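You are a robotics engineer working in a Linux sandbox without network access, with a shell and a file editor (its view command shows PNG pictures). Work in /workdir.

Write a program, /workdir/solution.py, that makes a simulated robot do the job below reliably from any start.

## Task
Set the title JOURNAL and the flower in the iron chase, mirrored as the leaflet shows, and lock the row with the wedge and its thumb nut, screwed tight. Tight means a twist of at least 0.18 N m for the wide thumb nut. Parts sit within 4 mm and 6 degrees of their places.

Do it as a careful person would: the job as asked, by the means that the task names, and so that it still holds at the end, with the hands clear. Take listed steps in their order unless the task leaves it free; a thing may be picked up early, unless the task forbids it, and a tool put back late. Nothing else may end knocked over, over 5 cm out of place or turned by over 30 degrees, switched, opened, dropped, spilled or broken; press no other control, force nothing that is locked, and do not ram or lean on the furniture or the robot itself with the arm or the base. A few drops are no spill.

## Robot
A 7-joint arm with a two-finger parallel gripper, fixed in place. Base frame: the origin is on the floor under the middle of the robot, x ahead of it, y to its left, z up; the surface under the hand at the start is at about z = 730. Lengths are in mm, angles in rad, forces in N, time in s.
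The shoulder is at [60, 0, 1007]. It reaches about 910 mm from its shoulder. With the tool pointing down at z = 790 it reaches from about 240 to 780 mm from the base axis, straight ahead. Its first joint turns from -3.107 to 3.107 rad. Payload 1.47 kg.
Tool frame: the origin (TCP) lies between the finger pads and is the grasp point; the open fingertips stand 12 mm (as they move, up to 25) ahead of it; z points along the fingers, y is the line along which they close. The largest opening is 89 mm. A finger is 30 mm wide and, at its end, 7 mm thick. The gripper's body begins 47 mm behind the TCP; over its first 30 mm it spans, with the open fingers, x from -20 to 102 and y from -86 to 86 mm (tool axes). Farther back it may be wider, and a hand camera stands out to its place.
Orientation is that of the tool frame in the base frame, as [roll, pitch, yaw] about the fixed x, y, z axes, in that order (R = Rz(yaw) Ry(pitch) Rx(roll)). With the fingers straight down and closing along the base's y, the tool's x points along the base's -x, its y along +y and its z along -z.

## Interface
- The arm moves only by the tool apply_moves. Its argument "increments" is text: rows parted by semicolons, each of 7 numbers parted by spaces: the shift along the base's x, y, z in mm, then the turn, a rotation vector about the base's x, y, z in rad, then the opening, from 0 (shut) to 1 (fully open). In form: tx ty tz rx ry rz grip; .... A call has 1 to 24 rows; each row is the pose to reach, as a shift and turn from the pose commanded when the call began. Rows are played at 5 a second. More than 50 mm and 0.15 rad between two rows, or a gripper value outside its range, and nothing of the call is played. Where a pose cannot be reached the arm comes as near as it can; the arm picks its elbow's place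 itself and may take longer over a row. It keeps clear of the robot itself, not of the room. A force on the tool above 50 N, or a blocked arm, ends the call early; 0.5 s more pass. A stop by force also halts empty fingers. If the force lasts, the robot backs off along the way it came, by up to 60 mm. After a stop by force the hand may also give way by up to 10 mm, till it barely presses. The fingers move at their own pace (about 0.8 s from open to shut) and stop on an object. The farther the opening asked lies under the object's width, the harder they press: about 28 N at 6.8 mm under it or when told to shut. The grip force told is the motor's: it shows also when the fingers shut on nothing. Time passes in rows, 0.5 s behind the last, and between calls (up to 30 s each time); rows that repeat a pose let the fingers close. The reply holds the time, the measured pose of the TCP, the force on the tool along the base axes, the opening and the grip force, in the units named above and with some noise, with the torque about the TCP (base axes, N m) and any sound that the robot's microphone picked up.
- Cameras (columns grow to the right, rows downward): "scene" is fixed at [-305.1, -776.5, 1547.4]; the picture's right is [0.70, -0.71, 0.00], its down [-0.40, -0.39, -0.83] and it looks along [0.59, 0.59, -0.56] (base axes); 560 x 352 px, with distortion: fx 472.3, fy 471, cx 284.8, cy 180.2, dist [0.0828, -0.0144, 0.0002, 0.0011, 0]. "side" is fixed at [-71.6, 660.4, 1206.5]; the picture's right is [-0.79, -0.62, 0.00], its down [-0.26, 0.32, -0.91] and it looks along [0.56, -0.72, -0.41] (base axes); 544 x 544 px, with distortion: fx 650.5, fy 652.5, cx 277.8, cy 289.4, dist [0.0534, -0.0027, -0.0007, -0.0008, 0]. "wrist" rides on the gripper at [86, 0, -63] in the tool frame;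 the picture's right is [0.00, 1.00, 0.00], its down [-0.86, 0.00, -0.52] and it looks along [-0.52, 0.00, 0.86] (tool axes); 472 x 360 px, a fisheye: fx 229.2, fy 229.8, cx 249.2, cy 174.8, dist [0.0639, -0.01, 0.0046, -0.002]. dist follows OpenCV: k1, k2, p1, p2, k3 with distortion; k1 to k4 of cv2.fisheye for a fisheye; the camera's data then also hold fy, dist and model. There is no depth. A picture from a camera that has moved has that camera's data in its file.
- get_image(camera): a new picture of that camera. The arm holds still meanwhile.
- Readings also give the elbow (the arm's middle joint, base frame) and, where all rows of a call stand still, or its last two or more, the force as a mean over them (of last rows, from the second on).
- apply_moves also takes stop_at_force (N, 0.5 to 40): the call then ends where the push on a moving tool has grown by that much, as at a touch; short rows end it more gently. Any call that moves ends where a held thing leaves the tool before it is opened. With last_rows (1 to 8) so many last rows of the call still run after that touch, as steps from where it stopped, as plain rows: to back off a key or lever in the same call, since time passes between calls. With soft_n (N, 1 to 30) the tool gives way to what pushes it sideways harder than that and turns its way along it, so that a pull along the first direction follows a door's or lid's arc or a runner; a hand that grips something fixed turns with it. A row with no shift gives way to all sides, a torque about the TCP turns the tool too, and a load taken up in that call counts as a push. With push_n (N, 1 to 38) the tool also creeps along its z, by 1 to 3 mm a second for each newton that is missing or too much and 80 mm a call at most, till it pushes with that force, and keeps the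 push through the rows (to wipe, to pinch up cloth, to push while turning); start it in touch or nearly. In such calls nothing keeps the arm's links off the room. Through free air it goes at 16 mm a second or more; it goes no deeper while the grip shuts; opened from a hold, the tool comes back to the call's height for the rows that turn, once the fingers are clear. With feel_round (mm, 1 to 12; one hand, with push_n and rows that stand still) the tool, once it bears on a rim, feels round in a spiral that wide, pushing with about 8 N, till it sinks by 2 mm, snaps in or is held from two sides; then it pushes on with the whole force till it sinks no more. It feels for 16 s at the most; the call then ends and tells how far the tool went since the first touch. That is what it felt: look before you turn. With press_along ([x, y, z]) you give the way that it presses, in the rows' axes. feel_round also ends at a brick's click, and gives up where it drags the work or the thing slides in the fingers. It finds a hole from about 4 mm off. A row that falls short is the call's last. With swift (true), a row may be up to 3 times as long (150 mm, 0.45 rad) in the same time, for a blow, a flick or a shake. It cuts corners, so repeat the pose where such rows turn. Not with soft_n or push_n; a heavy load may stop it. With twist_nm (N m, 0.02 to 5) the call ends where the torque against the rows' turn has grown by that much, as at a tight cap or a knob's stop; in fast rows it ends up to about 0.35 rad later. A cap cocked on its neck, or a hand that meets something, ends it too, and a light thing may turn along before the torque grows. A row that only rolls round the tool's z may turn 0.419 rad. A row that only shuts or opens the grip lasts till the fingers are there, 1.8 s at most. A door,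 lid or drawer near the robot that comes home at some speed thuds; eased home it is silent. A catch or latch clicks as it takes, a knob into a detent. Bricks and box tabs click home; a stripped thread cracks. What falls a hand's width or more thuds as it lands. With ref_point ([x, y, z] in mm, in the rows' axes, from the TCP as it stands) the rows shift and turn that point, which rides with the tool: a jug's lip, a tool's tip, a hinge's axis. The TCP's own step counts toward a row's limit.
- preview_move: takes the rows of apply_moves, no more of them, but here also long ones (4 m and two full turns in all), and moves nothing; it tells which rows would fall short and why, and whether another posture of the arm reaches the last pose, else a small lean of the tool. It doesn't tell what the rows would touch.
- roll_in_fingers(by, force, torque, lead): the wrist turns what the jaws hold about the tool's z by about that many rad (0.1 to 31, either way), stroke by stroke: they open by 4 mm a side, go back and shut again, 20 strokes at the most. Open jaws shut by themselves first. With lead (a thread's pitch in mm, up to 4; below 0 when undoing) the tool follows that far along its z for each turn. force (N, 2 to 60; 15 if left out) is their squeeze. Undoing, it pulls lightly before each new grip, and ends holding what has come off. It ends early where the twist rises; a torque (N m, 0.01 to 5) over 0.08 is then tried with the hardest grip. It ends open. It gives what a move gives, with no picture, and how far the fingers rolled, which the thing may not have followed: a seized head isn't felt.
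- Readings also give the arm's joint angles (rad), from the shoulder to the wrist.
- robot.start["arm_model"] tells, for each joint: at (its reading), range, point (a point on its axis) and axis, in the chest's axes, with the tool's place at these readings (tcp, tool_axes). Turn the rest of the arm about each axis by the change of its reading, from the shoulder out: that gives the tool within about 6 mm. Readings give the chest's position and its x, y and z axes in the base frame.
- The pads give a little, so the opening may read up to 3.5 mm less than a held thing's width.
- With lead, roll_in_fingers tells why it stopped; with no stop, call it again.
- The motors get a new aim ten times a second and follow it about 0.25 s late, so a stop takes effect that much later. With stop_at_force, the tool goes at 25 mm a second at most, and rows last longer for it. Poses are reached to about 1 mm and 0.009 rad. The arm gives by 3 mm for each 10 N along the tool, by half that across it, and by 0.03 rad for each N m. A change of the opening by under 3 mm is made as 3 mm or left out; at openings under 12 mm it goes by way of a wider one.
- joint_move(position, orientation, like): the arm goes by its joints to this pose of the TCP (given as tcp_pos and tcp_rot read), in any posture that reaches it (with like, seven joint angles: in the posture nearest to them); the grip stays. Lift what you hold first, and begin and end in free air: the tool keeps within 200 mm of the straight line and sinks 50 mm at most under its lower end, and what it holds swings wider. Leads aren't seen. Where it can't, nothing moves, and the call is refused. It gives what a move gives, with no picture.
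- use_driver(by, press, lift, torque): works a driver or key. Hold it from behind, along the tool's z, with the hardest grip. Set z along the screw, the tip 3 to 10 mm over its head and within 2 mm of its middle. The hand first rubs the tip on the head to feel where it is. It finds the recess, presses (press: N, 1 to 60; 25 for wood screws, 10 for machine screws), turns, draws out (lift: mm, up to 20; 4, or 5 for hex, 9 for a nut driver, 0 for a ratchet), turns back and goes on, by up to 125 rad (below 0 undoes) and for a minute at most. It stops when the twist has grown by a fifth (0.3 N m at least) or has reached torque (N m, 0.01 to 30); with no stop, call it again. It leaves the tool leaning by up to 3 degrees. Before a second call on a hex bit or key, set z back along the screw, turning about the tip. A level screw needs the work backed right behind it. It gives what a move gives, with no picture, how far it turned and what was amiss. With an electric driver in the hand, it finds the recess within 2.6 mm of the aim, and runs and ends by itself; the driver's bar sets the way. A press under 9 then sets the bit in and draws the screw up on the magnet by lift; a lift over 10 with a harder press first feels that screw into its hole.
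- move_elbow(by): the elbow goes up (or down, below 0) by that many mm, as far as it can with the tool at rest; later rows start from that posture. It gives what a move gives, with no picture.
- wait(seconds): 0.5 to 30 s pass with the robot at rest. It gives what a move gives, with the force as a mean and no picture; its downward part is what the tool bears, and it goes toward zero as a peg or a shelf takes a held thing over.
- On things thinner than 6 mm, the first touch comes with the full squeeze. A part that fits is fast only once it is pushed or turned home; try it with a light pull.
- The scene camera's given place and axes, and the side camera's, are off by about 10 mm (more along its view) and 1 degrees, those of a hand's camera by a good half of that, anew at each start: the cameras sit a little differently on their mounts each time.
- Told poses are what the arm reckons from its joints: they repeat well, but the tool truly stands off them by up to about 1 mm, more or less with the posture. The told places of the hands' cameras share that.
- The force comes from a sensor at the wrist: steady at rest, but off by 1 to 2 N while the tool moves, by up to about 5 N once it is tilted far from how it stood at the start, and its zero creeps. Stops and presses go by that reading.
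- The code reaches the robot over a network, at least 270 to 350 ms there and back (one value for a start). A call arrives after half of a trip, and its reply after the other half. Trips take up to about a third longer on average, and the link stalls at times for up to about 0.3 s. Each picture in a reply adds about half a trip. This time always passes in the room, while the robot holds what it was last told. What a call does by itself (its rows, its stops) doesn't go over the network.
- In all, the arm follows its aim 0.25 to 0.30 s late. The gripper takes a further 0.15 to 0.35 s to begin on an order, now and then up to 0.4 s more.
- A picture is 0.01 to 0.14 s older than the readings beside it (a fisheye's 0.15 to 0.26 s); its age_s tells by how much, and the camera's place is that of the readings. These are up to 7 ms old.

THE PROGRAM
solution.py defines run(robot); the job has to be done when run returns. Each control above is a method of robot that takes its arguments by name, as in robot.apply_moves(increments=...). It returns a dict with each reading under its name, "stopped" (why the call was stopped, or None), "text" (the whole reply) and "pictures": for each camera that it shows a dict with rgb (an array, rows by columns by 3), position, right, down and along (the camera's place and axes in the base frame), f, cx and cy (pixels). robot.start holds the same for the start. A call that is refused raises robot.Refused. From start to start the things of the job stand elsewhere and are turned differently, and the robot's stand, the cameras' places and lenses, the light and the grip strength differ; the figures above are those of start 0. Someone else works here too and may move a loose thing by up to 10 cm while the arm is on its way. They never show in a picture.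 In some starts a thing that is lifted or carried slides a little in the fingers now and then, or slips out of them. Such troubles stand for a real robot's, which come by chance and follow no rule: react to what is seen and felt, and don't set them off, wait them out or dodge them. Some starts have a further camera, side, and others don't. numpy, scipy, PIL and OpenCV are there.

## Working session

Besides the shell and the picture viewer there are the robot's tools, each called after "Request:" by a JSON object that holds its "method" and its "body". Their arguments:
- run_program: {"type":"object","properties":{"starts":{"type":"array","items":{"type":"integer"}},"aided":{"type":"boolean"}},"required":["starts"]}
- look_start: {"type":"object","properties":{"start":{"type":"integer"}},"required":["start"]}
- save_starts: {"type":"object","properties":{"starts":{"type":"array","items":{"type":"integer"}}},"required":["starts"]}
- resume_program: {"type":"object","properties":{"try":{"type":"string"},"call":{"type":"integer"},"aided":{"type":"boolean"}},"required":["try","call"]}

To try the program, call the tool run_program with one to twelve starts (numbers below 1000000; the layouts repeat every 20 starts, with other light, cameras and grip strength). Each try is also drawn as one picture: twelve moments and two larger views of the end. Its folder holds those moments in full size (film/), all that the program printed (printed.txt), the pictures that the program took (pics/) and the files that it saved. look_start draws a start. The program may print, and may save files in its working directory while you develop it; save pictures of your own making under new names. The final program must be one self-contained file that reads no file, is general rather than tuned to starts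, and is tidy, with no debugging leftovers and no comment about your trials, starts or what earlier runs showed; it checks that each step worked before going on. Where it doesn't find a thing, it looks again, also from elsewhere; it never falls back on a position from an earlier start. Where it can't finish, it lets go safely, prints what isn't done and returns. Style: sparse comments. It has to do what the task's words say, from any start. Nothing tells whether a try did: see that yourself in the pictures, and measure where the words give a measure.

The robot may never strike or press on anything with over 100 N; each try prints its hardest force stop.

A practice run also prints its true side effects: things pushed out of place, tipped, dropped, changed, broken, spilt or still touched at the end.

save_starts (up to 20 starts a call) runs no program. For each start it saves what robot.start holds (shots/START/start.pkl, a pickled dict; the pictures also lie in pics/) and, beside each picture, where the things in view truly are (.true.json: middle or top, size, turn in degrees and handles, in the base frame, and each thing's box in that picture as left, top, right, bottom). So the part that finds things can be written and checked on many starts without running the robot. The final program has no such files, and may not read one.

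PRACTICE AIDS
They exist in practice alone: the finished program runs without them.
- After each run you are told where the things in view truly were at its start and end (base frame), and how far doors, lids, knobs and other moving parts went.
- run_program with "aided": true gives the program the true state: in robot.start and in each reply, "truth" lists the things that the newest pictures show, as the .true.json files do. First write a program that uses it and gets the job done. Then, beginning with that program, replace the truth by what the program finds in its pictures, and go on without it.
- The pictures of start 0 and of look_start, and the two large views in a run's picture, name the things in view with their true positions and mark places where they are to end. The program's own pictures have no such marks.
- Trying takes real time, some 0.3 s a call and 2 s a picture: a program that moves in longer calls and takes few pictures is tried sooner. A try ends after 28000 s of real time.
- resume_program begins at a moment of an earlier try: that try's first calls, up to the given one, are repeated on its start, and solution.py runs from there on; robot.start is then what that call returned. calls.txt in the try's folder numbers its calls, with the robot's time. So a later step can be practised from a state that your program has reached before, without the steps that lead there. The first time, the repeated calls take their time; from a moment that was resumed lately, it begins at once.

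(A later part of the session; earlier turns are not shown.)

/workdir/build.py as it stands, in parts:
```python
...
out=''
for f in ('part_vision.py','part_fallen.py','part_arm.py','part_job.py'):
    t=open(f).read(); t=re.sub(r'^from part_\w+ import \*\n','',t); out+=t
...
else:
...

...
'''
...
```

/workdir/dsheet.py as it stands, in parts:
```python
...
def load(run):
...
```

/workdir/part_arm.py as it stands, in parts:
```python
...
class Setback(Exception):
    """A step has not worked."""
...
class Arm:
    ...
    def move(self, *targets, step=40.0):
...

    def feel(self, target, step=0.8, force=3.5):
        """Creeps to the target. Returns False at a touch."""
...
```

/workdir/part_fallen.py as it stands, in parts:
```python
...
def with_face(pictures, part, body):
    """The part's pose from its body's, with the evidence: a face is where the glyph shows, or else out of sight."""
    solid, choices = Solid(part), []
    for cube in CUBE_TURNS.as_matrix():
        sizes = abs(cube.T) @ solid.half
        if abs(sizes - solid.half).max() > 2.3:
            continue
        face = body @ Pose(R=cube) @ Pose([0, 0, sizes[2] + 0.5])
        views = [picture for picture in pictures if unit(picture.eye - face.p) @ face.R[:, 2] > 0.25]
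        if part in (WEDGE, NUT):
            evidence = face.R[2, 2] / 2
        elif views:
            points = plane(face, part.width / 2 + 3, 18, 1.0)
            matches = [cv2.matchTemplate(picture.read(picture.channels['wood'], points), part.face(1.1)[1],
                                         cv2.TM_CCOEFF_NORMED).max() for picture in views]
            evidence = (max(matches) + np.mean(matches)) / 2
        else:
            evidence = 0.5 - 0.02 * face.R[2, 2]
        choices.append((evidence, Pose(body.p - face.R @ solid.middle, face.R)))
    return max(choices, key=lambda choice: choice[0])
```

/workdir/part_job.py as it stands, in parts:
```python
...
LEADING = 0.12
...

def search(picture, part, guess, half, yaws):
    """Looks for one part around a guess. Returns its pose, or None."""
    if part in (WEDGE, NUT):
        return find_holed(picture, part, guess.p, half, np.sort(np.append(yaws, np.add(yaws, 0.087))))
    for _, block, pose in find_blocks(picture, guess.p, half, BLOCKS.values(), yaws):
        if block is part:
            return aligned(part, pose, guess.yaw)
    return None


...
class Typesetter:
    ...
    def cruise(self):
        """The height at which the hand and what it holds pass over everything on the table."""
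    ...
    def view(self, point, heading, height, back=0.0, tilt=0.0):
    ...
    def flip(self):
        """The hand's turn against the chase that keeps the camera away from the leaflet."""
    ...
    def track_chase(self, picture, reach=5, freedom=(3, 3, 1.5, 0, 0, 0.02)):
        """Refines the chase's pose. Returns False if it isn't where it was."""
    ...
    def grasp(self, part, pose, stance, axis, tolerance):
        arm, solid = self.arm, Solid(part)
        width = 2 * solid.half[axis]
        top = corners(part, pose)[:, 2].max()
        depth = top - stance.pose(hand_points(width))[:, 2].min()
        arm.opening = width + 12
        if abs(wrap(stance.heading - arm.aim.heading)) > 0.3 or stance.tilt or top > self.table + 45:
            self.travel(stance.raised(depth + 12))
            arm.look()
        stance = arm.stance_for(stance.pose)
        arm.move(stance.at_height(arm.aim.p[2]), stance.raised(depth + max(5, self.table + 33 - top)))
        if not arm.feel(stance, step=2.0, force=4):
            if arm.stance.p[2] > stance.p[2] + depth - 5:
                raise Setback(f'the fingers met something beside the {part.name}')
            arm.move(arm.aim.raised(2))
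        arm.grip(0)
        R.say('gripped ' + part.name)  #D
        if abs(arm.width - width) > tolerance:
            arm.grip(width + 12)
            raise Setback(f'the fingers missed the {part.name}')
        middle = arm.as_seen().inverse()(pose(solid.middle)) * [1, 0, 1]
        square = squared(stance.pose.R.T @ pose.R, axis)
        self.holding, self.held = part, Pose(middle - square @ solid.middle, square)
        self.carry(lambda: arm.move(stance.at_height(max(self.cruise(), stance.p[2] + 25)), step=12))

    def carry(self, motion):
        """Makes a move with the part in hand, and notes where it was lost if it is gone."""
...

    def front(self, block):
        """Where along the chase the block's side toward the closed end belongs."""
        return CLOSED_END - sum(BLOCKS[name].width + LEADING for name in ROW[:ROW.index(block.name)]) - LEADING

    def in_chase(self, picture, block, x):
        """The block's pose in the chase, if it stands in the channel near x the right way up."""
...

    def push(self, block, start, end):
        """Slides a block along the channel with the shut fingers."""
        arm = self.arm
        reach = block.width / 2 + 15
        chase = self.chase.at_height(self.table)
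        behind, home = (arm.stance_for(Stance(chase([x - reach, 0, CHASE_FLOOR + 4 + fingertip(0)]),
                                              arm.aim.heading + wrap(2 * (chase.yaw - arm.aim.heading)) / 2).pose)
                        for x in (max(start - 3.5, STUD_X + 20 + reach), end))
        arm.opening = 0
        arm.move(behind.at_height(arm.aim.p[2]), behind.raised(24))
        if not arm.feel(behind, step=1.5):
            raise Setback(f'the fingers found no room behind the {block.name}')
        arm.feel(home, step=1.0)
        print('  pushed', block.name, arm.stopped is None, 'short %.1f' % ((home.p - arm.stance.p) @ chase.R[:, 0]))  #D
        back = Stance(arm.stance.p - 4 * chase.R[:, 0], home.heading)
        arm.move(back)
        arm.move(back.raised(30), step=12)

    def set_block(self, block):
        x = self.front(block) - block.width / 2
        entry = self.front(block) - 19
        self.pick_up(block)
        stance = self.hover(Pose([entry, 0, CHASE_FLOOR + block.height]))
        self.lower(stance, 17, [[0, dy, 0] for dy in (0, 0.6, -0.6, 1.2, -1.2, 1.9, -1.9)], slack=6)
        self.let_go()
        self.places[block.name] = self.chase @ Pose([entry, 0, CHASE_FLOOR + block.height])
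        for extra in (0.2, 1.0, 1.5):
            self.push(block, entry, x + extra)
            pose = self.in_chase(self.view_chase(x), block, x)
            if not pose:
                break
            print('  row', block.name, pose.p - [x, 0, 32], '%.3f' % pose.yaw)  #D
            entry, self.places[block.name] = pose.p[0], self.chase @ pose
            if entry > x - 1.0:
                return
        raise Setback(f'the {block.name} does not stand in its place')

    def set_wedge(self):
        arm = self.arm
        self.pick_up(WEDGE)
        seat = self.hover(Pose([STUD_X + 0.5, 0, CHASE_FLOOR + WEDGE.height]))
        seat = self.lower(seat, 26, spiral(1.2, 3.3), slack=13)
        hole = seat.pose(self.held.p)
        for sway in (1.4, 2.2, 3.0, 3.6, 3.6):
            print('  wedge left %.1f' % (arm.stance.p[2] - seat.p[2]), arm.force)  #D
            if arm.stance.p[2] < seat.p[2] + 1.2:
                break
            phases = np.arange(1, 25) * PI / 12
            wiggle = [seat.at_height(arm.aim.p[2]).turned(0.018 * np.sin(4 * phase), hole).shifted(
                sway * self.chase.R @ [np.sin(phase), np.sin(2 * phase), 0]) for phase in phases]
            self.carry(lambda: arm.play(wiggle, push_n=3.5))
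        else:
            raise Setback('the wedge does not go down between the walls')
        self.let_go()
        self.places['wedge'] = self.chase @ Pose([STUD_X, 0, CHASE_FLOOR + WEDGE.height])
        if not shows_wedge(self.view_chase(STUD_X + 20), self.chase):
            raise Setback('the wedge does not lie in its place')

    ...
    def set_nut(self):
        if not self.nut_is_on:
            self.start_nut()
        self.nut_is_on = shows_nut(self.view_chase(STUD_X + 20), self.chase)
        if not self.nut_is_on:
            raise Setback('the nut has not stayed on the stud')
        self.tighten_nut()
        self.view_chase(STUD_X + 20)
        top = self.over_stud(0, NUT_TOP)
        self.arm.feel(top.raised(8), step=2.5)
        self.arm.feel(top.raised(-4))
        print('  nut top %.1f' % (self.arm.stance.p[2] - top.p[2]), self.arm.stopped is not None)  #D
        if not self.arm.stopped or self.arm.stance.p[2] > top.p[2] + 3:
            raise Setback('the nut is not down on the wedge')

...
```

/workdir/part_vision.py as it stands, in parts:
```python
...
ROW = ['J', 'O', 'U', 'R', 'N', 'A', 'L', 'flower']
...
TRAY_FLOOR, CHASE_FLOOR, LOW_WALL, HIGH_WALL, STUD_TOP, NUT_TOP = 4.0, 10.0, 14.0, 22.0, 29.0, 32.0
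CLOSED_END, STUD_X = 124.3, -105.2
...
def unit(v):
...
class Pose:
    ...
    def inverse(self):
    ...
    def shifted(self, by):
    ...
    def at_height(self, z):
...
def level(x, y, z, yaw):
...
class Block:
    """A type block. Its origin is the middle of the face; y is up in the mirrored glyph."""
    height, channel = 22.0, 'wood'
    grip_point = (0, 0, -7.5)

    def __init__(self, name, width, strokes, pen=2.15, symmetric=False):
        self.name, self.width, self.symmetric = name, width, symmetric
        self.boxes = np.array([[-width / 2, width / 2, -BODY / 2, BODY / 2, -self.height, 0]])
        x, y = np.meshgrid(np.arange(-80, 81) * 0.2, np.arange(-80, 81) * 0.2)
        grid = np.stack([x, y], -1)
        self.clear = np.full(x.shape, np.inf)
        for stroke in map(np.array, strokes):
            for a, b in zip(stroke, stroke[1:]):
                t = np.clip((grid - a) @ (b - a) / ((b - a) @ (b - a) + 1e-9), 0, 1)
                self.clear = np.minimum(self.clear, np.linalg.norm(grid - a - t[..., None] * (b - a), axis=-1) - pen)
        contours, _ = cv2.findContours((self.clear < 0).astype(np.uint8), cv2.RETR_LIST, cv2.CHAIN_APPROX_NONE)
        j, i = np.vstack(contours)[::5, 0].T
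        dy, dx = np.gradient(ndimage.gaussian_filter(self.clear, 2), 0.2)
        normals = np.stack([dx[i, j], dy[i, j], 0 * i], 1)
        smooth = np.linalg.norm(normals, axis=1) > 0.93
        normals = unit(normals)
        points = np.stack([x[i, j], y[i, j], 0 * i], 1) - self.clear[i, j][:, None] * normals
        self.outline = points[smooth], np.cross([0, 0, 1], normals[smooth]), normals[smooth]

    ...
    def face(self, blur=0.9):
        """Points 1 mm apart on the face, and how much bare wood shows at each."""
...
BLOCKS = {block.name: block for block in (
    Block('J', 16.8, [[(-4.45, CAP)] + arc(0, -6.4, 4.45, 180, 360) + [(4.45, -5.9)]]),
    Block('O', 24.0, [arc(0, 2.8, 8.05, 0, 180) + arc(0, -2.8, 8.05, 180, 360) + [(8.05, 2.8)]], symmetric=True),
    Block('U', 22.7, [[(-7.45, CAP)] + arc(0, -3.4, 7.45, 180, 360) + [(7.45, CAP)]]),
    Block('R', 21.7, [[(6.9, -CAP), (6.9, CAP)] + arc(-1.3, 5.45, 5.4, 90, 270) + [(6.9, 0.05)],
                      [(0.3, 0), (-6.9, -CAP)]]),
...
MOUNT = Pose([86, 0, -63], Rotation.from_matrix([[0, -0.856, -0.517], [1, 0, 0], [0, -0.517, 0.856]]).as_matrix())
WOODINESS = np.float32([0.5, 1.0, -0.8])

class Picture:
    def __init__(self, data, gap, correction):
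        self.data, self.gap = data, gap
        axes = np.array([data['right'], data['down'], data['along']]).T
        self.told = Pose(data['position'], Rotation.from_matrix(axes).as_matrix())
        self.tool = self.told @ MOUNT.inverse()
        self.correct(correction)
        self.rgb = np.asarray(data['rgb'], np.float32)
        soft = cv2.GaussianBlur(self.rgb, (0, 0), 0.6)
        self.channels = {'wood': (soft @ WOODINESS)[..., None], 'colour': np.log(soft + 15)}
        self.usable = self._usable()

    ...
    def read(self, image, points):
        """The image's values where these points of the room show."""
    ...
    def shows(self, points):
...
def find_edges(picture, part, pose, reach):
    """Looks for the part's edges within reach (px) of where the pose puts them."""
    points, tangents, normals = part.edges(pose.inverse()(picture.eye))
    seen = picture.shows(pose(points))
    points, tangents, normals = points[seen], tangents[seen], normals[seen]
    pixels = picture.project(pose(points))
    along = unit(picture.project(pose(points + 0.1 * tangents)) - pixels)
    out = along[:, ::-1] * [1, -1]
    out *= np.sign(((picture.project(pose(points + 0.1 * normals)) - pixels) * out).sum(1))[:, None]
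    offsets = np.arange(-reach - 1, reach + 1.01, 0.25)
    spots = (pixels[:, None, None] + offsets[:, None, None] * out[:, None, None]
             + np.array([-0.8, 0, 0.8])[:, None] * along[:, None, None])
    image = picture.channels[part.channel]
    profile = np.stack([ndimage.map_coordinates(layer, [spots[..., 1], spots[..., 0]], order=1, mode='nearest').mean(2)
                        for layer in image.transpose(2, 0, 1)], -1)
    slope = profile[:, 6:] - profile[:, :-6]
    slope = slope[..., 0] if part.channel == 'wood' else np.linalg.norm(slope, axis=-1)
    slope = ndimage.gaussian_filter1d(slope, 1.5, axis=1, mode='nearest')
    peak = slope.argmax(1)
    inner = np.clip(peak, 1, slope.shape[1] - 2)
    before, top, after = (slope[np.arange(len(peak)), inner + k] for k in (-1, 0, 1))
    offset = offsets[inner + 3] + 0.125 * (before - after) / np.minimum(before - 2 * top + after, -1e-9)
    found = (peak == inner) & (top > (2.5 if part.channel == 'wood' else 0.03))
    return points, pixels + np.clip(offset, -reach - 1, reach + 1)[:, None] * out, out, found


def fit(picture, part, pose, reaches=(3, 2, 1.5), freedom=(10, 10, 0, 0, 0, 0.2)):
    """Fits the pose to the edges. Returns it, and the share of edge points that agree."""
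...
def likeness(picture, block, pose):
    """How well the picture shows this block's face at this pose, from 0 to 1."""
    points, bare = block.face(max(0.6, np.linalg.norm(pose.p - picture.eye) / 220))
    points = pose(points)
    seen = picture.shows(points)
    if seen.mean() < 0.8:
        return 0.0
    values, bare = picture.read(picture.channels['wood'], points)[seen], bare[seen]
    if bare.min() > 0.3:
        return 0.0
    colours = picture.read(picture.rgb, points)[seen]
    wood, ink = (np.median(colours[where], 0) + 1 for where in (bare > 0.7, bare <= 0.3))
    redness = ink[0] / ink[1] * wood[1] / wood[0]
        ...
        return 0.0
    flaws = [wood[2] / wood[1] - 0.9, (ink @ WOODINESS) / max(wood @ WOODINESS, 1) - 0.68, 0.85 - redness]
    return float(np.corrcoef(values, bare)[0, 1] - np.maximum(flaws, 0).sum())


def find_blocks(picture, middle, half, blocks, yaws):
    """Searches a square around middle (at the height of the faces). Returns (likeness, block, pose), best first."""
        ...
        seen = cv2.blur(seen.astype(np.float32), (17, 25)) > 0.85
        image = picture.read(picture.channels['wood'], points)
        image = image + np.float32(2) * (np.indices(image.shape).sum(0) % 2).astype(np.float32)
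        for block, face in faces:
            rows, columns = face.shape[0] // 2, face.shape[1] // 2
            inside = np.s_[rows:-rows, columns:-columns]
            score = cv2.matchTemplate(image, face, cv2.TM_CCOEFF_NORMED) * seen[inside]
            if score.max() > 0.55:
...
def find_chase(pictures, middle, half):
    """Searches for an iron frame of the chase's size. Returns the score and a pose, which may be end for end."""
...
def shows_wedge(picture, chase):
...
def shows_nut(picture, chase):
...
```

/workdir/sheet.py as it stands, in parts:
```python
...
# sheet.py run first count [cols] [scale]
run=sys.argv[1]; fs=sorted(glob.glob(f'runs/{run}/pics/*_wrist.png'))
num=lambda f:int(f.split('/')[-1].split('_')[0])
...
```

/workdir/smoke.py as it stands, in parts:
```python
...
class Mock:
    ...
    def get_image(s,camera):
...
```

View /workdir/runs/029_start42/film.png

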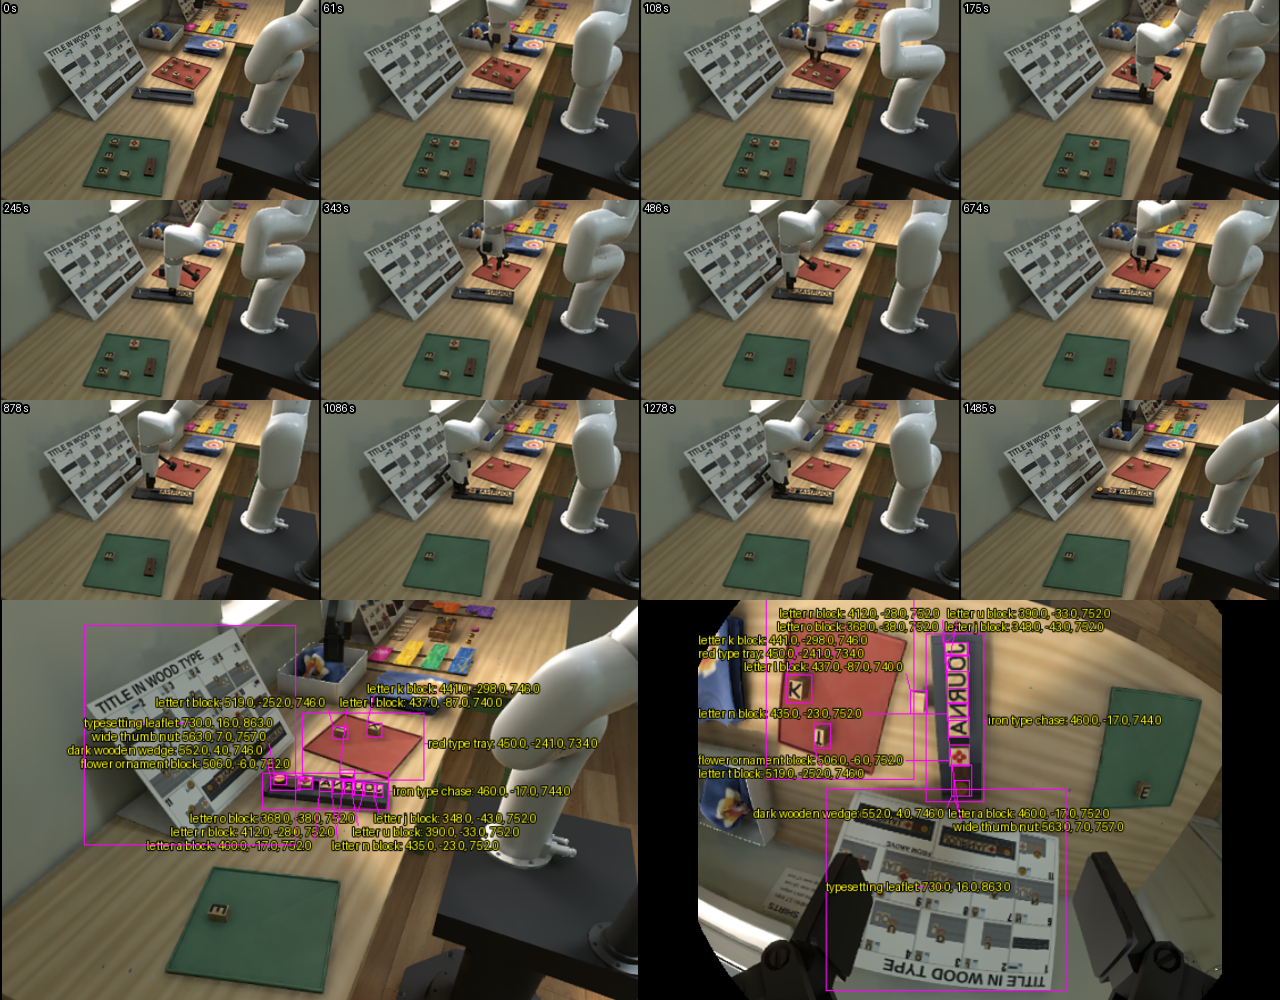

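```bash
cd /workdir; ls runs/029_start42; ls runs/029_start42/pics | head -5; ls runs/029_start42/pics | wc -l; sed -n '185,275p' runs/029_start42/calls.txt | cut -c1-200
```

```text
calls.txt
film
film.png
pics
printed.txt
solution.py
000_scene.json
000_scene.png
000_side.json
000_side.png
000_wrist.json
238
185 389.4 s get_image
186 391.1 s apply_moves
187 393.8 s apply_moves
188 395.6 s apply_moves
189 397.4 s apply_moves
190 402.1 s apply_moves
191 402.4 s get_image
192 403.8 s apply_moves
193 406.0 s apply_moves
194 411.7 s apply_moves
195 413.5 s apply_moves
196 414.9 s apply_moves
197 416.4 s apply_moves
198 420.6 s apply_moves
199 424.4 s apply_moves
200 425.7 s apply_moves
201 427.3 s apply_moves
202 428.7 s apply_moves
203 429.0 s get_image
204 433.7 s apply_moves
205 434.0 s get_image
206 435.6 s apply_moves
207 436.0 s get_image
208 437.6 s apply_moves
209 440.2 s apply_moves
210 442.1 s apply_moves
211 443.9 s apply_moves
212 447.7 s apply_moves
213 448.0 s get_image
214 449.5 s apply_moves
215 451.9 s apply_moves
216 457.8 s apply_moves
217 459.6 s apply_moves
218 461.1 s apply_moves
219 462.5 s apply_moves
220 467.0 s apply_moves
221 469.9 s apply_moves
222 471.1 s apply_moves
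223 472.8 s apply_moves
224 474.2 s apply_moves
225 474.5 s get_image
226 475.7 s apply_moves
227 479.5 s apply_moves
228 479.8 s get_image
229 481.5 s apply_moves
230 481.8 s get_image
231 485.8 s apply_moves
232 486.1 s get_image
233 487.8 s apply_moves
234 490.2 s apply_moves
235 492.2 s apply_moves
236 493.9 s apply_moves
237 497.2 s apply_moves
238 501.5 s apply_moves
239 504.6 s apply_moves
240 506.5 s apply_moves
241 507.9 s apply_moves
242 509.6 s apply_moves
243 509.9 s get_image
244 511.7 s apply_moves
245 511.9 s get_image
246 513.6 s apply_moves
247 516.2 s apply_moves
248 518.1 s apply_moves
249 519.9 s apply_moves
250 523.4 s apply_moves
251 523.7 s get_image
252 525.1 s apply_moves
253 527.4 s apply_moves
254 533.3 s apply_moves
255 535.1 s apply_moves
256 536.5 s apply_moves
257 538.0 s apply_moves
258 542.2 s apply_moves
259 545.0 s apply_moves
260 546.3 s apply_moves
261 547.9 s apply_moves
262 549.5 s apply_moves
263 549.8 s get_image
264 551.0 s apply_moves
265 552.1 s apply_moves
266 554.9 s apply_moves
267 560.9 s joint_move
268 566.5 s apply_moves
269 568.2 s apply_moves
270 568.5 s get_image
271 570.1 s apply_moves
272 570.4 s get_image
273 574.9 s apply_moves
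274 575.1 s get_image
275 576.8 s apply_moves
```

```bash
cd /workdir && cat > psheet.py <<'EOF'
"""psheet.py RUN first last cols scale [x0 y0 x1 y1]: the program's wrist pictures with their numbers"""
import sys,glob,cv2,numpy as np,os
run,a,b,cols,sc=sys.argv[1],int(sys.argv[2]),int(sys.argv[3]),int(sys.argv[4]),float(sys.argv[5]); box=list(map(int,sys.argv[6:10])) or [0,0,472,360]
ims=[]
for f in sorted(glob.glob(f'runs/{run}/pics/*_wrist.png')):
    n=int(os.path.basename(f).split('_')[0])
    if a<=n<=b:
        im=cv2.imread(f)[box[1]:box[3],box[0]:box[2]]; im=(255*(im/255.)**0.75).astype(np.uint8); im=cv2.resize(im,None,fx=sc,fy=sc,interpolation=cv2.INTER_CUBIC); cv2.putText(im,str(n),(4,16),0,.55,(0,255,255),2); ims.append(im)
while len(ims)%cols: ims.append(0*ims[0])
cv2.imwrite('v/a.png',np.vstack([np.hstack(ims[i:i+cols]) for i in range(0,len(ims),cols)]))
EOF
ls runs/029_start42/pics | grep wrist.png | tr '\n' ' ' | cut -c1-600; grep -c get_image runs/029_start42/calls.txt; head -225 runs/029_start42/calls.txt | grep -c get_image; cat runs/029_start42/pics/050_wrist.json
```

```text
000_wrist.png 006_wrist.png 008_wrist.png 011_wrist.png 013_wrist.png 016_wrist.png 018_wrist.png 022_wrist.png 025_wrist.png 027_wrist.png 030_wrist.png 032_wrist.png 036_wrist.png 038_wrist.png 041_wrist.png 045_wrist.png 048_wrist.png 050_wrist.png 053_wrist.png 061_wrist.png 081_wrist.png 083_wrist.png 085_wrist.png 093_wrist.png 107_wrist.png 109_wrist.png 112_wrist.png 119_wrist.png 133_wrist.png 141_wrist.png 143_wrist.png 145_wrist.png 152_wrist.png 166_wrist.png 168_wrist.png 170_wrist.png 177_wrist.png 190_wrist.png 193_wrist.png 195_wrist.png 201_wrist.png 214_wrist.png 217_wrist.pn
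116
49
{"position": [506.0, -341.4, 904.2], "right": [-0.992, 0.1258, 0.0027], "down": [0.1094, 0.8508, 0.5139], "along": [0.0623, 0.5101, -0.8579], "f": 229.2, "cx": 249.2, "cy": 174.8, "fy": 229.8, "dist": [0.0639, -0.01, 0.0046, -0.002], "model": "fisheye", "age_s": 0.209}
```

```bash
cd /workdir && ls runs/029_start42/pics | grep wrist.png | sed 's/_wrist.png//' | tr '\n' ' ' ; python3 - <<'EOF'
import glob,json
F=sorted(glob.glob('runs/029_start42/pics/*_wrist.json'))
for k,f in enumerate(F[44:75]): d=json.load(open(f)); print(k+44,f[-14:-11],d['position'],d['right'][:2])
EOF
```

```text
000 006 008 011 013 016 018 022 025 027 030 032 036 038 041 045 048 050 053 061 081 083 085 093 107 109 112 119 133 141 143 145 152 166 168 170 177 190 193 195 201 214 217 219 225 238 241 243 249 262 265 267 270 281 284 290 303 310 312 315 326 328 335 347 355 357 359 371 373 379 392 399 401 404 415 417 423 436 444 446 448 459 461 467 480 482 484 490 499 502 504 510 521 524 586 589 595 597 599 602 604 606 613 615 617 624 626 628 636 638 640 647 649 651 658 660 662 44 225 [405.9, -30.6, 874.3] [-0.2341, 0.9722]
45 238 [431.8, -24.0, 907.7] [-0.2366, 0.9716]
46 241 [448.2, 253.9, 903.8] [-0.9628, -0.2702]
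47 243 [464.7, 195.5, 874.8] [-0.9621, -0.2729]
48 249 [425.3, -25.5, 874.4] [-0.2346, 0.9721]
49 262 [454.0, -18.3, 907.8] [-0.2335, 0.9724]
50 265 [509.4, -36.5, 903.5] [-1.0, 0.0023]
51 267 [504.1, -97.0, 874.5] [-1.0, 0.0008]
52 270 [424.6, -24.7, 874.2] [-0.2244, 0.9745]
53 281 [423.3, -210.2, 904.0] [-1.0, -0.0047]
54 284 [423.0, -271.0, 874.8] [-1.0, -0.0049]
55 290 [426.1, -24.6, 874.6] [-0.2305, 0.9731]
56 303 [454.3, -18.8, 907.3] [-0.232, 0.9727]
57 310 [510.0, -36.9, 903.7] [-1.0, -0.0015]
58 312 [506.3, -96.2, 874.2] [-1.0, -0.0014]
59 315 [426.2, -24.5, 874.4] [-0.2335, 0.9723]
60 326 [422.6, -210.5, 903.4] [-1.0, 0.0004]
61 328 [422.8, -271.5, 874.2] [-1.0, -0.0004]
62 335 [425.8, -25.6, 875.0] [-0.2355, 0.9719]
63 347 [454.4, -18.7, 907.2] [-0.2359, 0.9718]
64 355 [509.0, -36.2, 903.5] [-1.0, 0.0036]
65 357 [503.9, -96.4, 874.6] [-1.0, 0.0012]
66 359 [425.3, -25.2, 874.4] [-0.2341, 0.9722]
67 371 [423.2, -210.7, 903.5] [-1.0, -0.0016]
68 373 [422.0, -270.9, 874.5] [-1.0, 0.0009]
69 379 [425.6, -25.4, 874.6] [-0.2361, 0.9717]
70 392 [455.0, -17.9, 907.8] [-0.2309, 0.973]
71 399 [509.2, -36.6, 904.1] [-1.0, -0.0006]
72 401 [504.5, -96.7, 874.7] [-1.0, -0.001]
73 404 [426.0, -26.0, 875.0] [-0.2414, 0.9705]
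74 415 [422.6, -210.5, 903.7] [-1.0, 0.0047]
```

```bash
cd /workdir && python3 psheet.py 029_start42 238 312 4 0.85
```

```text
(no output)
```

View /workdir/v/a.png

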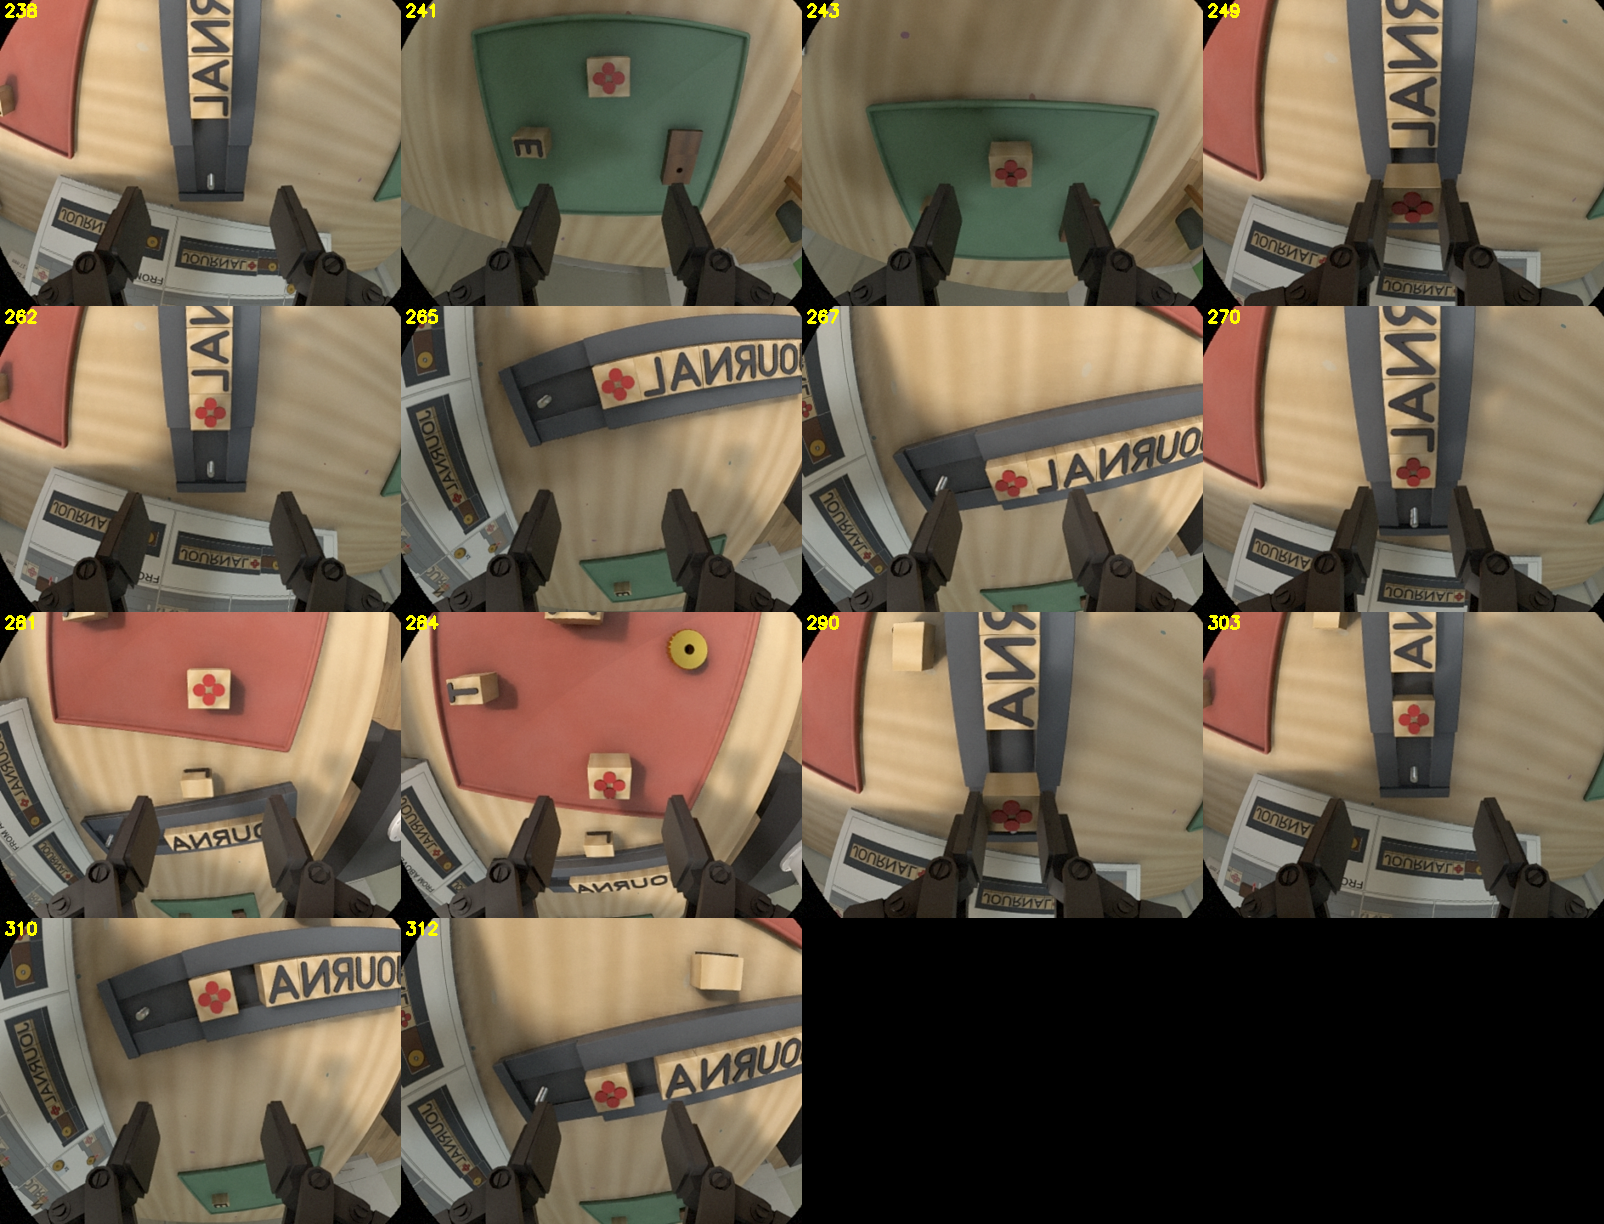

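```bash
cd /workdir && cp solution.py final_a.py && cat > solution.py <<'EOF'
def run(robot):
    o = robot.start
    print(o['tcp_pos'], o['tcp_rot'], o['gripper_width'], o['wrist_force'])
    for cam in ('wrist', 'side'):
        r = robot.get_image(camera=cam)
    for t in r.get('truth') or []:
        if 'flower' in t['name'] or 'letter l' in t['name']: print(t)
EOF
cat > t17.py <<'EOF'
from part_job import *
import json
def load(run,n,gap):
    d=json.load(open(f'runs/{run}/pics/{n:03d}_wrist.json')); d['rgb']=cv2.imread(f'runs/{run}/pics/{n:03d}_wrist.png')[...,::-1]
    return Picture(d,gap,np.zeros(6))
if __name__=='__main__':
  for n in (262,303,347,392,436):
    p=load('029_start42',n,70); b=BLOCKS['flower']
    best=[]
    for dx,dy in product(range(-8,9,2),range(-8,9,2)):
        pose,share=fit(p,b,level(506+dx,-6+dy,762,np.radians(-167))); best.append((share,pose))
    share,pose=max(best,key=lambda x:x[0])
    points,bare=b.face(max(0.6,np.linalg.norm(pose.p-p.eye)/220)); points=pose(points)
    values=p.read(p.channels['wood'],points); col=p.read(p.rgb,points); wood,ink=(np.median(col[w],0)+1 for w in (bare>.7,bare<=.3))
    print(n,share,pose.p,'like',likeness(p,b,pose),'corr',np.corrcoef(values.ravel(),bare.ravel())[0,1],wood,ink,'redness',ink[0]/ink[1]*wood[1]/wood[0],'ratio',ink@WOODINESS/(wood@WOODINESS),[(round(r[0],2),r[2].p) for r in find_blocks(p,[506,-6,762],25,[b],[np.radians(-167)])])
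EOF
python3 t17.py
```

```text
262 0.8552631578947368 [502.75945337  -8.25658942 762.        ] like 0.7147504735923037 corr 0.7216846991515383 [141.48242 110.96484  81.14844] [137.66602   38.789062  34.246094] redness 2.7835586 ratio 0.68693423 []
303 0.8026315789473685 [503.32487309  -7.84013769 762.        ] like 0.7083715952963544 corr 0.7083715952963544 [129.67188  101.46484   73.546875] [124.13672   35.648926  30.953125] redness 2.7247307 ratio 0.6788811 []
347 0.7894736842105263 [503.35169013  -8.01974386 762.        ] like 0.6617457718260431 corr 0.6745315045721674 [141.45703  106.84766   76.296875] [136.69922   39.5625    33.969727] redness 2.6098933 ratio 0.69278574 []
392 0.8289473684210527 [503.08587911  -8.46303388 762.        ] like 0.6865990983448172 corr 0.70181735624887 [138.625   108.125    78.03125] [136.26758   38.64258   33.521973] redness 2.750496 ratio 0.69521827 []
436 0.9078947368421053 [502.24395829  -9.00011625 762.        ] like 0.7171197218026965 corr 0.7171197218026965 [147.65625 112.59375  80.8125 ] [137.26953  38.59131  34.125  ] redness 2.7123585 ratio 0.6563591 []
```

Request:
{"method": "resume_program", "body": {"try": "029_start42", "call": 236, "aided": true}}

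```text
start 42: the program ran to its end; ended at 495 s after 2 calls; force stops 0; side effects: ty flower is still touched; picture: runs/030_start42/film.png
truly, at the start (base frame, mm): iron type chase middle [460.0, -16.0, 744.0], turned -167.0 degrees; letter j block middle [510.0, -309.0, 746.0], turned -96.0 degrees; letter o block middle [509.0, 302.0, 746.0], turned -80.0 degrees; letter u block middle [390.0, -173.0, 746.0], turned -97.0 degrees; letter r block middle [480.0, 414.0, 746.0], turned -78.0 degrees; letter n block middle [529.0, -195.0, 746.0], turned -95.0 degrees; letter a block middle [459.0, -184.0, 746.0], turned -96.0 degrees; letter l block middle [412.0, 397.0, 746.0], turned -80.0 degrees; flower ornament block middle [441.0, 284.0, 746.0], turned -74.0 degrees; dark wooden wedge middle [354.0, 340.0, 740.0], turned -76.0 degrees; wide thumb nut middle [375.0, -270.0, 739.0], turned -99.0 degrees; letter k block middle [441.0, -298.0, 746.0], turned -96.0 degrees; red type tray middle [450.0, -241.0, 734.0], turned -99.0 degrees; letter t block middle [519.0, -252.0, 746.0], turned -95.0 degrees; folded blue t-shirt middle [415.0, -535.0, 761.0], turned -89.0 degrees; folded blue t-shirt middle [425.0, -530.0, 740.0], turned -91.0 degrees
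truly, at the end (base frame, mm): iron type chase middle [460.0, -16.0, 744.0], turned -167.0 degrees; letter j block middle [348.0, -43.0, 752.0], turned -167.0 degrees; letter o block middle [368.0, -38.0, 752.0], turned -167.0 degrees; letter u block middle [390.0, -33.0, 752.0], turned -167.0 degrees; letter r block middle [412.0, -27.0, 752.0], turned -167.0 degrees; letter n block middle [435.0, -22.0, 752.0], turned -167.0 degrees; letter a block middle [460.0, -16.0, 752.0], turned -167.0 degrees; letter l block middle [485.0, -12.0, 758.0], turned -174.0 degrees; flower ornament block middle [505.0, -6.0, 783.0], turned -168.0 degrees; dark wooden wedge middle [354.0, 340.0, 740.0], turned -76.0 degrees; wide thumb nut middle [375.0, -270.0, 739.0], turned -99.0 degrees; typesetting leaflet middle [730.0, 16.0, 863.0], turned -94.0 degrees; letter t block middle [519.0, -252.0, 746.0], turned -95.0 degrees; red type tray middle [450.0, -241.0, 734.0], turned -99.0 degrees; letter k block middle [441.0, -298.0, 746.0], turned -96.0 degrees; green type tray middle [426.0, 341.0, 734.0], turned -76.0 degrees
[510.3, -5.3, 811.8] [3.141, 0.002, -2.916] 30.0 [0.4, -0.3, -0.1]
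{'name': 'letter l block', 'centre': [485.0, -12.0, 758.0], 'size': [19.0, 30.0, 23.0], 'yaw': -174.0, 'tilt': 29, 'foot_top_z': [740.0, 777.0]}
{'name': 'flower ornament block', 'centre': [505.0, -6.0, 783.0], 'size': [28.0, 30.0, 23.0], 'yaw': -168.0, 'tilt': 0, 'foot_top_z': [772.0, 795.0]}
```

```bash
cd /workdir && cp final_a.py solution.py && ls runs/*/log.pkl | wc -l && cat > t18.py <<'EOF'
from part_job import *
import pickle,glob,sys
from multiprocessing import Pool
TONES={'wood':WOODINESS,'g':np.float32([0,1,0]),'g-.4b':np.float32([0,1,-.4]),'g-.3r':np.float32([-.3,1,0]),'.2r+g-.6b':np.float32([.2,1,-.6])}
def one(run):
    L=pickle.load(open(run+'/log.pkl','rb')); P=list(pickle.load(open(run+'/points.pkl','rb')).values())[-1]; out=[]
    for k,x in enumerate(L):
        p=None
        for name in ROW:
            t=x['truth'].get(name)
            if not t or t['tilt']>2 or not (abs(t['centre'][2]-752)<1.5 or name=='flower' and abs(t['centre'][2]-746)<1.5): continue
            top=np.array(t['centre'])+[0,0,10.3]; e=np.array(x['pic']['position'])
            if np.linalg.norm(top-e)>190 or unit(e-top)[2]<.75: continue
            p=p or Picture(x['pic'],x['gap'],P['correction']); b=BLOCKS[name]
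            g=level(*top,np.radians(t['yaw']))
            if not p.shows(g(b.face()[0])).all(): continue
            share,pose=max(((s,q) for q,s in [fit(p,b,g.shifted([dx,dy,0])) for dx,dy in ((0,0),(1.5,0),(-1.5,0),(0,1.5),(0,-1.5))]),key=lambda r:r[0])
            pts,bare=b.face(max(0.6,np.linalg.norm(pose.p-p.eye)/220)); col=p.read(p.rgb,pose(pts)).reshape(-1,3); bare=bare.ravel()
            out.append((run,x['n'],name,top[2]>760,share,likeness(p,b,pose),[np.corrcoef(col@T,bare)[0,1] for T in TONES.values()]))
    return out
if __name__=='__main__':
    runs=[r[:-8] for r in sorted(glob.glob('runs/*/log.pkl')) if glob.glob(r[:-8]+'/points.pkl')]
    with Pool(2) as pool: R=sum(pool.map(one,runs),[])
    pickle.dump(R,open('t18.pkl','wb')); np.set_printoptions(precision=2,suppress=True); print(len(runs),list(TONES))
    for name in ROW:
      for ch in (True,False):
        r=[x for x in R if x[2]==name and x[3]==ch]
        if r: print(name,ch,len(r),'share',np.percentile([x[4] for x in r],[1,5,50]),'like',np.percentile([x[5] for x in r],[1,5,50]),'corr5%',np.percentile([x[6] for x in r],5,axis=0),'50%',np.percentile([x[6] for x in r],50,axis=0))
EOF
time python3 t18.py
```

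```text
55
22 ['wood', 'g', 'g-.4b', 'g-.3r', '.2r+g-.6b']
J True 226 share [0.75 0.85 0.95] like [0.83 0.88 0.94] corr5% [0.88 0.84 0.86 0.84 0.88] 50% [0.94 0.94 0.94 0.93 0.94]
O True 207 share [0.9  0.94 1.  ] like [0.86 0.89 0.95] corr5% [0.89 0.85 0.88 0.83 0.89] 50% [0.95 0.94 0.95 0.93 0.95]
U True 178 share [0.4  0.52 0.95] like [0.22 0.43 0.94] corr5% [0.44 0.35 0.4  0.33 0.42] 50% [0.95 0.93 0.94 0.92 0.94]
R True 166 share [0.16 0.2  0.93] like [-0.46 -0.27  0.93] corr5% [0.05 0.07 0.06 0.07 0.06] 50% [0.94 0.92 0.93 0.91 0.93]
N True 164 share [0.56 0.6  0.94] like [0.5  0.59 0.95] corr5% [0.59 0.61 0.6  0.6  0.6 ] 50% [0.95 0.94 0.95 0.93 0.95]
A True 119 share [0.89 0.9  0.95] like [0.84 0.91 0.95] corr5% [0.92 0.88 0.91 0.87 0.91] 50% [0.96 0.95 0.95 0.94 0.96]
L True 156 share [0.87 0.89 0.96] like [0.9  0.92 0.96] corr5% [0.92 0.9  0.91 0.89 0.92] 50% [0.96 0.95 0.96 0.95 0.96]
flower True 120 share [0.79 0.83 0.92] like [0.74 0.81 0.9 ] corr5% [0.82 0.9  0.9  0.93 0.88] 50% [0.91 0.94 0.95 0.96 0.94]
flower False 103 share [0.74 0.79 0.91] like [0.72 0.78 0.88] corr5% [0.78 0.89 0.9  0.93 0.85] 50% [0.88 0.93 0.94 0.95 0.92]
real	0m24.047s
user	0m35.631s
sys	0m4.138s
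```

```bash
cd /workdir && python3 - <<'EOF'
def rep(a,b):
    global s
    assert s.count(a)==1,(s.count(a),a)
    s=s.replace(a,b)
s=open('part_vision.py').read()
rep("    height, channel = 22.0, 'wood'\n","    height = 22.0\n")
rep("""        self.name, self.width, self.symmetric = name, width, symmetric
""","""        self.name, self.width, self.symmetric = name, width, symmetric
        self.channel = 'petal' if name == 'flower' else 'wood'
""")
rep("WOODINESS = np.float32([0.5, 1.0, -0.8])","TONES = {'wood': np.float32([0.5, 1.0, -0.8]), 'petal': np.float32([-0.3, 1.0, 0.0])}")
rep("""        self.channels = {'wood': (soft @ WOODINESS)[..., None], 'colour': np.log(soft + 15)}
""","""        self.channels = {name: (soft @ tone)[..., None] for name, tone in TONES.items()}
        self.channels['colour'] = np.log(soft + 15)
""")
rep("slope[..., 0] if part.channel == 'wood' else","slope[..., 0] if part.channel in TONES else")
rep("(2.5 if part.channel == 'wood' else 0.03)","(2.5 if part.channel in TONES else 0.03)")
rep("values, bare = picture.read(picture.channels['wood'], points)[seen], bare[seen]","values, bare = picture.read(picture.channels[block.channel], points)[seen], bare[seen]")
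rep("""    flaws = [wood[2] / wood[1] - 0.9, (ink @ WOODINESS) / max(wood @ WOODINESS, 1) - 0.68, 0.85 - redness]
""","""    tone = TONES[block.channel]
    flaws = [wood[2] / wood[1] - 0.9, (ink @ tone) / max(wood @ tone, 1) - 0.68, 0.85 - redness]
""")
rep("""        image = picture.read(picture.channels['wood'], points)
        image = image + np.float32(2) * (np.indices(image.shape).sum(0) % 2).astype(np.float32)
""","""        grain = (2 * (np.indices(seen.shape).sum(0) % 2)).astype(np.float32)
        images = {channel: picture.read(picture.channels[channel], points) + grain for channel in TONES}
""")
rep("cv2.matchTemplate(image, face, cv2","cv2.matchTemplate(images[block.channel], face, cv2")
open('part_vision.py','w').write(s)
s=open('part_fallen.py').read()
rep("picture.channels['wood'], points), part","picture.channels[part.channel], points), part")
open('part_fallen.py','w').write(s)
s=open('part_job.py').read()
rep("""        self.carry(lambda: arm.move(stance.at_height(max(self.cruise(), stance.p[2] + 25)), step=12))
""","""        x, y, z = self.chase.inverse()(pose(solid.middle))
        if part.name in BLOCKS and abs(x) < CLOSED_END and abs(y) < 5 and z < CHASE_FLOOR + 17:
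            # Lifted straight out of the row, a block would drag its neighbour along.
            self.carry(lambda: arm.feel(arm.aim.shifted(-4 * self.chase.R[:, 0])))
        self.carry(lambda: arm.move(arm.aim.at_height(max(self.cruise(), stance.p[2] + 25)), step=12))
""")
a=s.index("    def front(self, block):"); b=s.index("    def push(self")
s=s[:a]+'''    def in_chase(self, picture, block):
        """The block's pose in the chase, if it stands near its place in the channel, the right way up."""
        guess = self.chase @ Pose([place_in_row(block), 0, CHASE_FLOOR + block.height])
        for _, _, pose in find_blocks(picture, guess.p, 25, [block], [guess.yaw]):
            pose = self.chase.inverse() @ pose
            if abs(pose.p[1]) < 2.5 and abs(pose.yaw) < 0.09:
                return pose
        return None

    def view_chase(self, x, height=115, back=35):
        self.arm.opening = 70
        for _ in range(2):
            picture = self.view(self.chase([x, 0, 0]), self.chase.yaw + self.flip(), height, back)
            if self.track_chase(picture):
                return picture
            self.find_chase()
        raise Setback('the chase does not stay put')

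    def check(self, x, test):
        """Applies a test to pictures of this place in the chase, from one spot after another, until it passes."""
        return next(filter(None, (test(self.view_chase(x, *spot)) for spot in ((115, 35), (135, 10), (95, 20)))), None)

'''+s[b:]
rep("""        x = self.front(block) - block.width / 2
        entry = self.front(block) - 19
""","""        x = place_in_row(block)
        entry = x + block.width / 2 - 19
""")
rep("""        for extra in (0.2, 1.0, 1.5):
            self.push(block, entry, x + extra)
            pose = self.in_chase(self.view_chase(x), block, x)
""","""        for extra, slack in ((0.2, 1.0), (1.0, 1.2), (1.8, 2.0)):
            self.push(block, entry, x + extra)
            pose = self.check(x, lambda picture: self.in_chase(picture, block))
""")
rep("            if entry > x - 1.0:\n","            if entry > x - slack:\n")
rep("        if not shows_wedge(self.view_chase(STUD_X + 20), self.chase):","        if not self.check(STUD_X + 20, lambda picture: shows_wedge(picture, self.chase)):")
rep("        self.nut_is_on = shows_nut(self.view_chase(STUD_X + 20), self.chase)","        self.nut_is_on = self.check(STUD_X + 20, lambda picture: shows_nut(picture, self.chase))")
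rep("""            x = self.front(block) - block.width / 2
            if name in ('J', 'R', 'L'):
                picture = self.view_chase(x - 20)
            pose = self.in_chase(picture, block, x)
""","""            x = place_in_row(block)
            if ROW.index(name) % 3 == 0:
                picture = self.view_chase(x - 20)
            pose = self.in_chase(picture, block) or self.check(x, lambda closer: self.in_chase(closer, block))
""")
rep('''def search(picture, part''','''def place_in_row(block):
    """Where along the chase the block's middle belongs."""
    return CLOSED_END + block.width / 2 - sum(BLOCKS[name].width + LEADING for name in ROW[:ROW.index(block.name) + 1])


def search(picture, part''')
open('part_job.py','w').write(s)
EOF
grep -n WOODINESS part_[vfaj]*[^1].py; python3 t17.py 2>&1 | tail -3; sed -i 's/WOODINESS/TONES["wood"]/g' t17.py; python3 t17.py; python3 build.py; python3 smoke.py 028_start27 200 2>&1 | tail -12
```

```text
    print(n,share,pose.p,'like',likeness(p,b,pose),'corr',np.corrcoef(values.ravel(),bare.ravel())[0,1],wood,ink,'redness',ink[0]/ink[1]*wood[1]/wood[0],'ratio',ink@WOODINESS/(wood@WOODINESS),[(round(r[0],2),r[2].p) for r in find_blocks(p,[506,-6,762],25,[b],[np.radians(-167)])])
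                                                                                                                                                                     ^^^^^^^^^
NameError: name 'WOODINESS' is not defined
262 0.9473684210526315 [502.70524613  -8.31338576 762.        ] like 0.9273885373810059 corr 0.7205412119564337 [142.6543   111.086914  81.5     ] [137.88672   38.8125    34.409668] redness 2.7664883 ratio 0.68445826 [(0.93, array([502.70884046,  -8.31230246, 762.        ]))]
303 0.9473684210526315 [503.51614786  -7.80692568 762.        ] like 0.9246472478602299 corr 0.711315926913462 [129.96875  102.131836  73.78906 ] [124.78125  35.51172  30.8125 ] redness 2.7612126 ratio 0.67772925 [(0.92, array([503.51552832,  -7.80718149, 762.        ]))]
347 0.9342105263157895 [503.31940783  -8.06995748 762.        ] like 0.9118825731281409 corr 0.6735300372658828 [142.28516 107.28125  76.3125 ] [136.9043    39.5542    33.921875] redness 2.6096888 ratio 0.6889854 [(0.91, array([503.28295522,  -8.06309661, 762.        ]))]
392 0.9605263157894737 [503.24704161  -8.45319781 762.        ] like 0.9214047347996004 corr 0.702842146002311 [140.99805 108.40625  78.2959 ] [136.37207   38.769043  33.601562] redness 2.7044666 ratio 0.6886972 [(0.92, array([503.24792697,  -8.45269053, 762.        ]))]
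436 0.9868421052631579 [502.26539827  -9.05226918 762.        ] like 0.9224852976228831 corr 0.7156826103823427 [147.59375  112.95703   81.265625] [137.29688   38.42578   34.197754] redness 2.7345333 ratio 0.6547979 [(0.92, array([502.23231287,  -9.04822858, 762.        ]))]
1476 lines
The row is set and locked.
```

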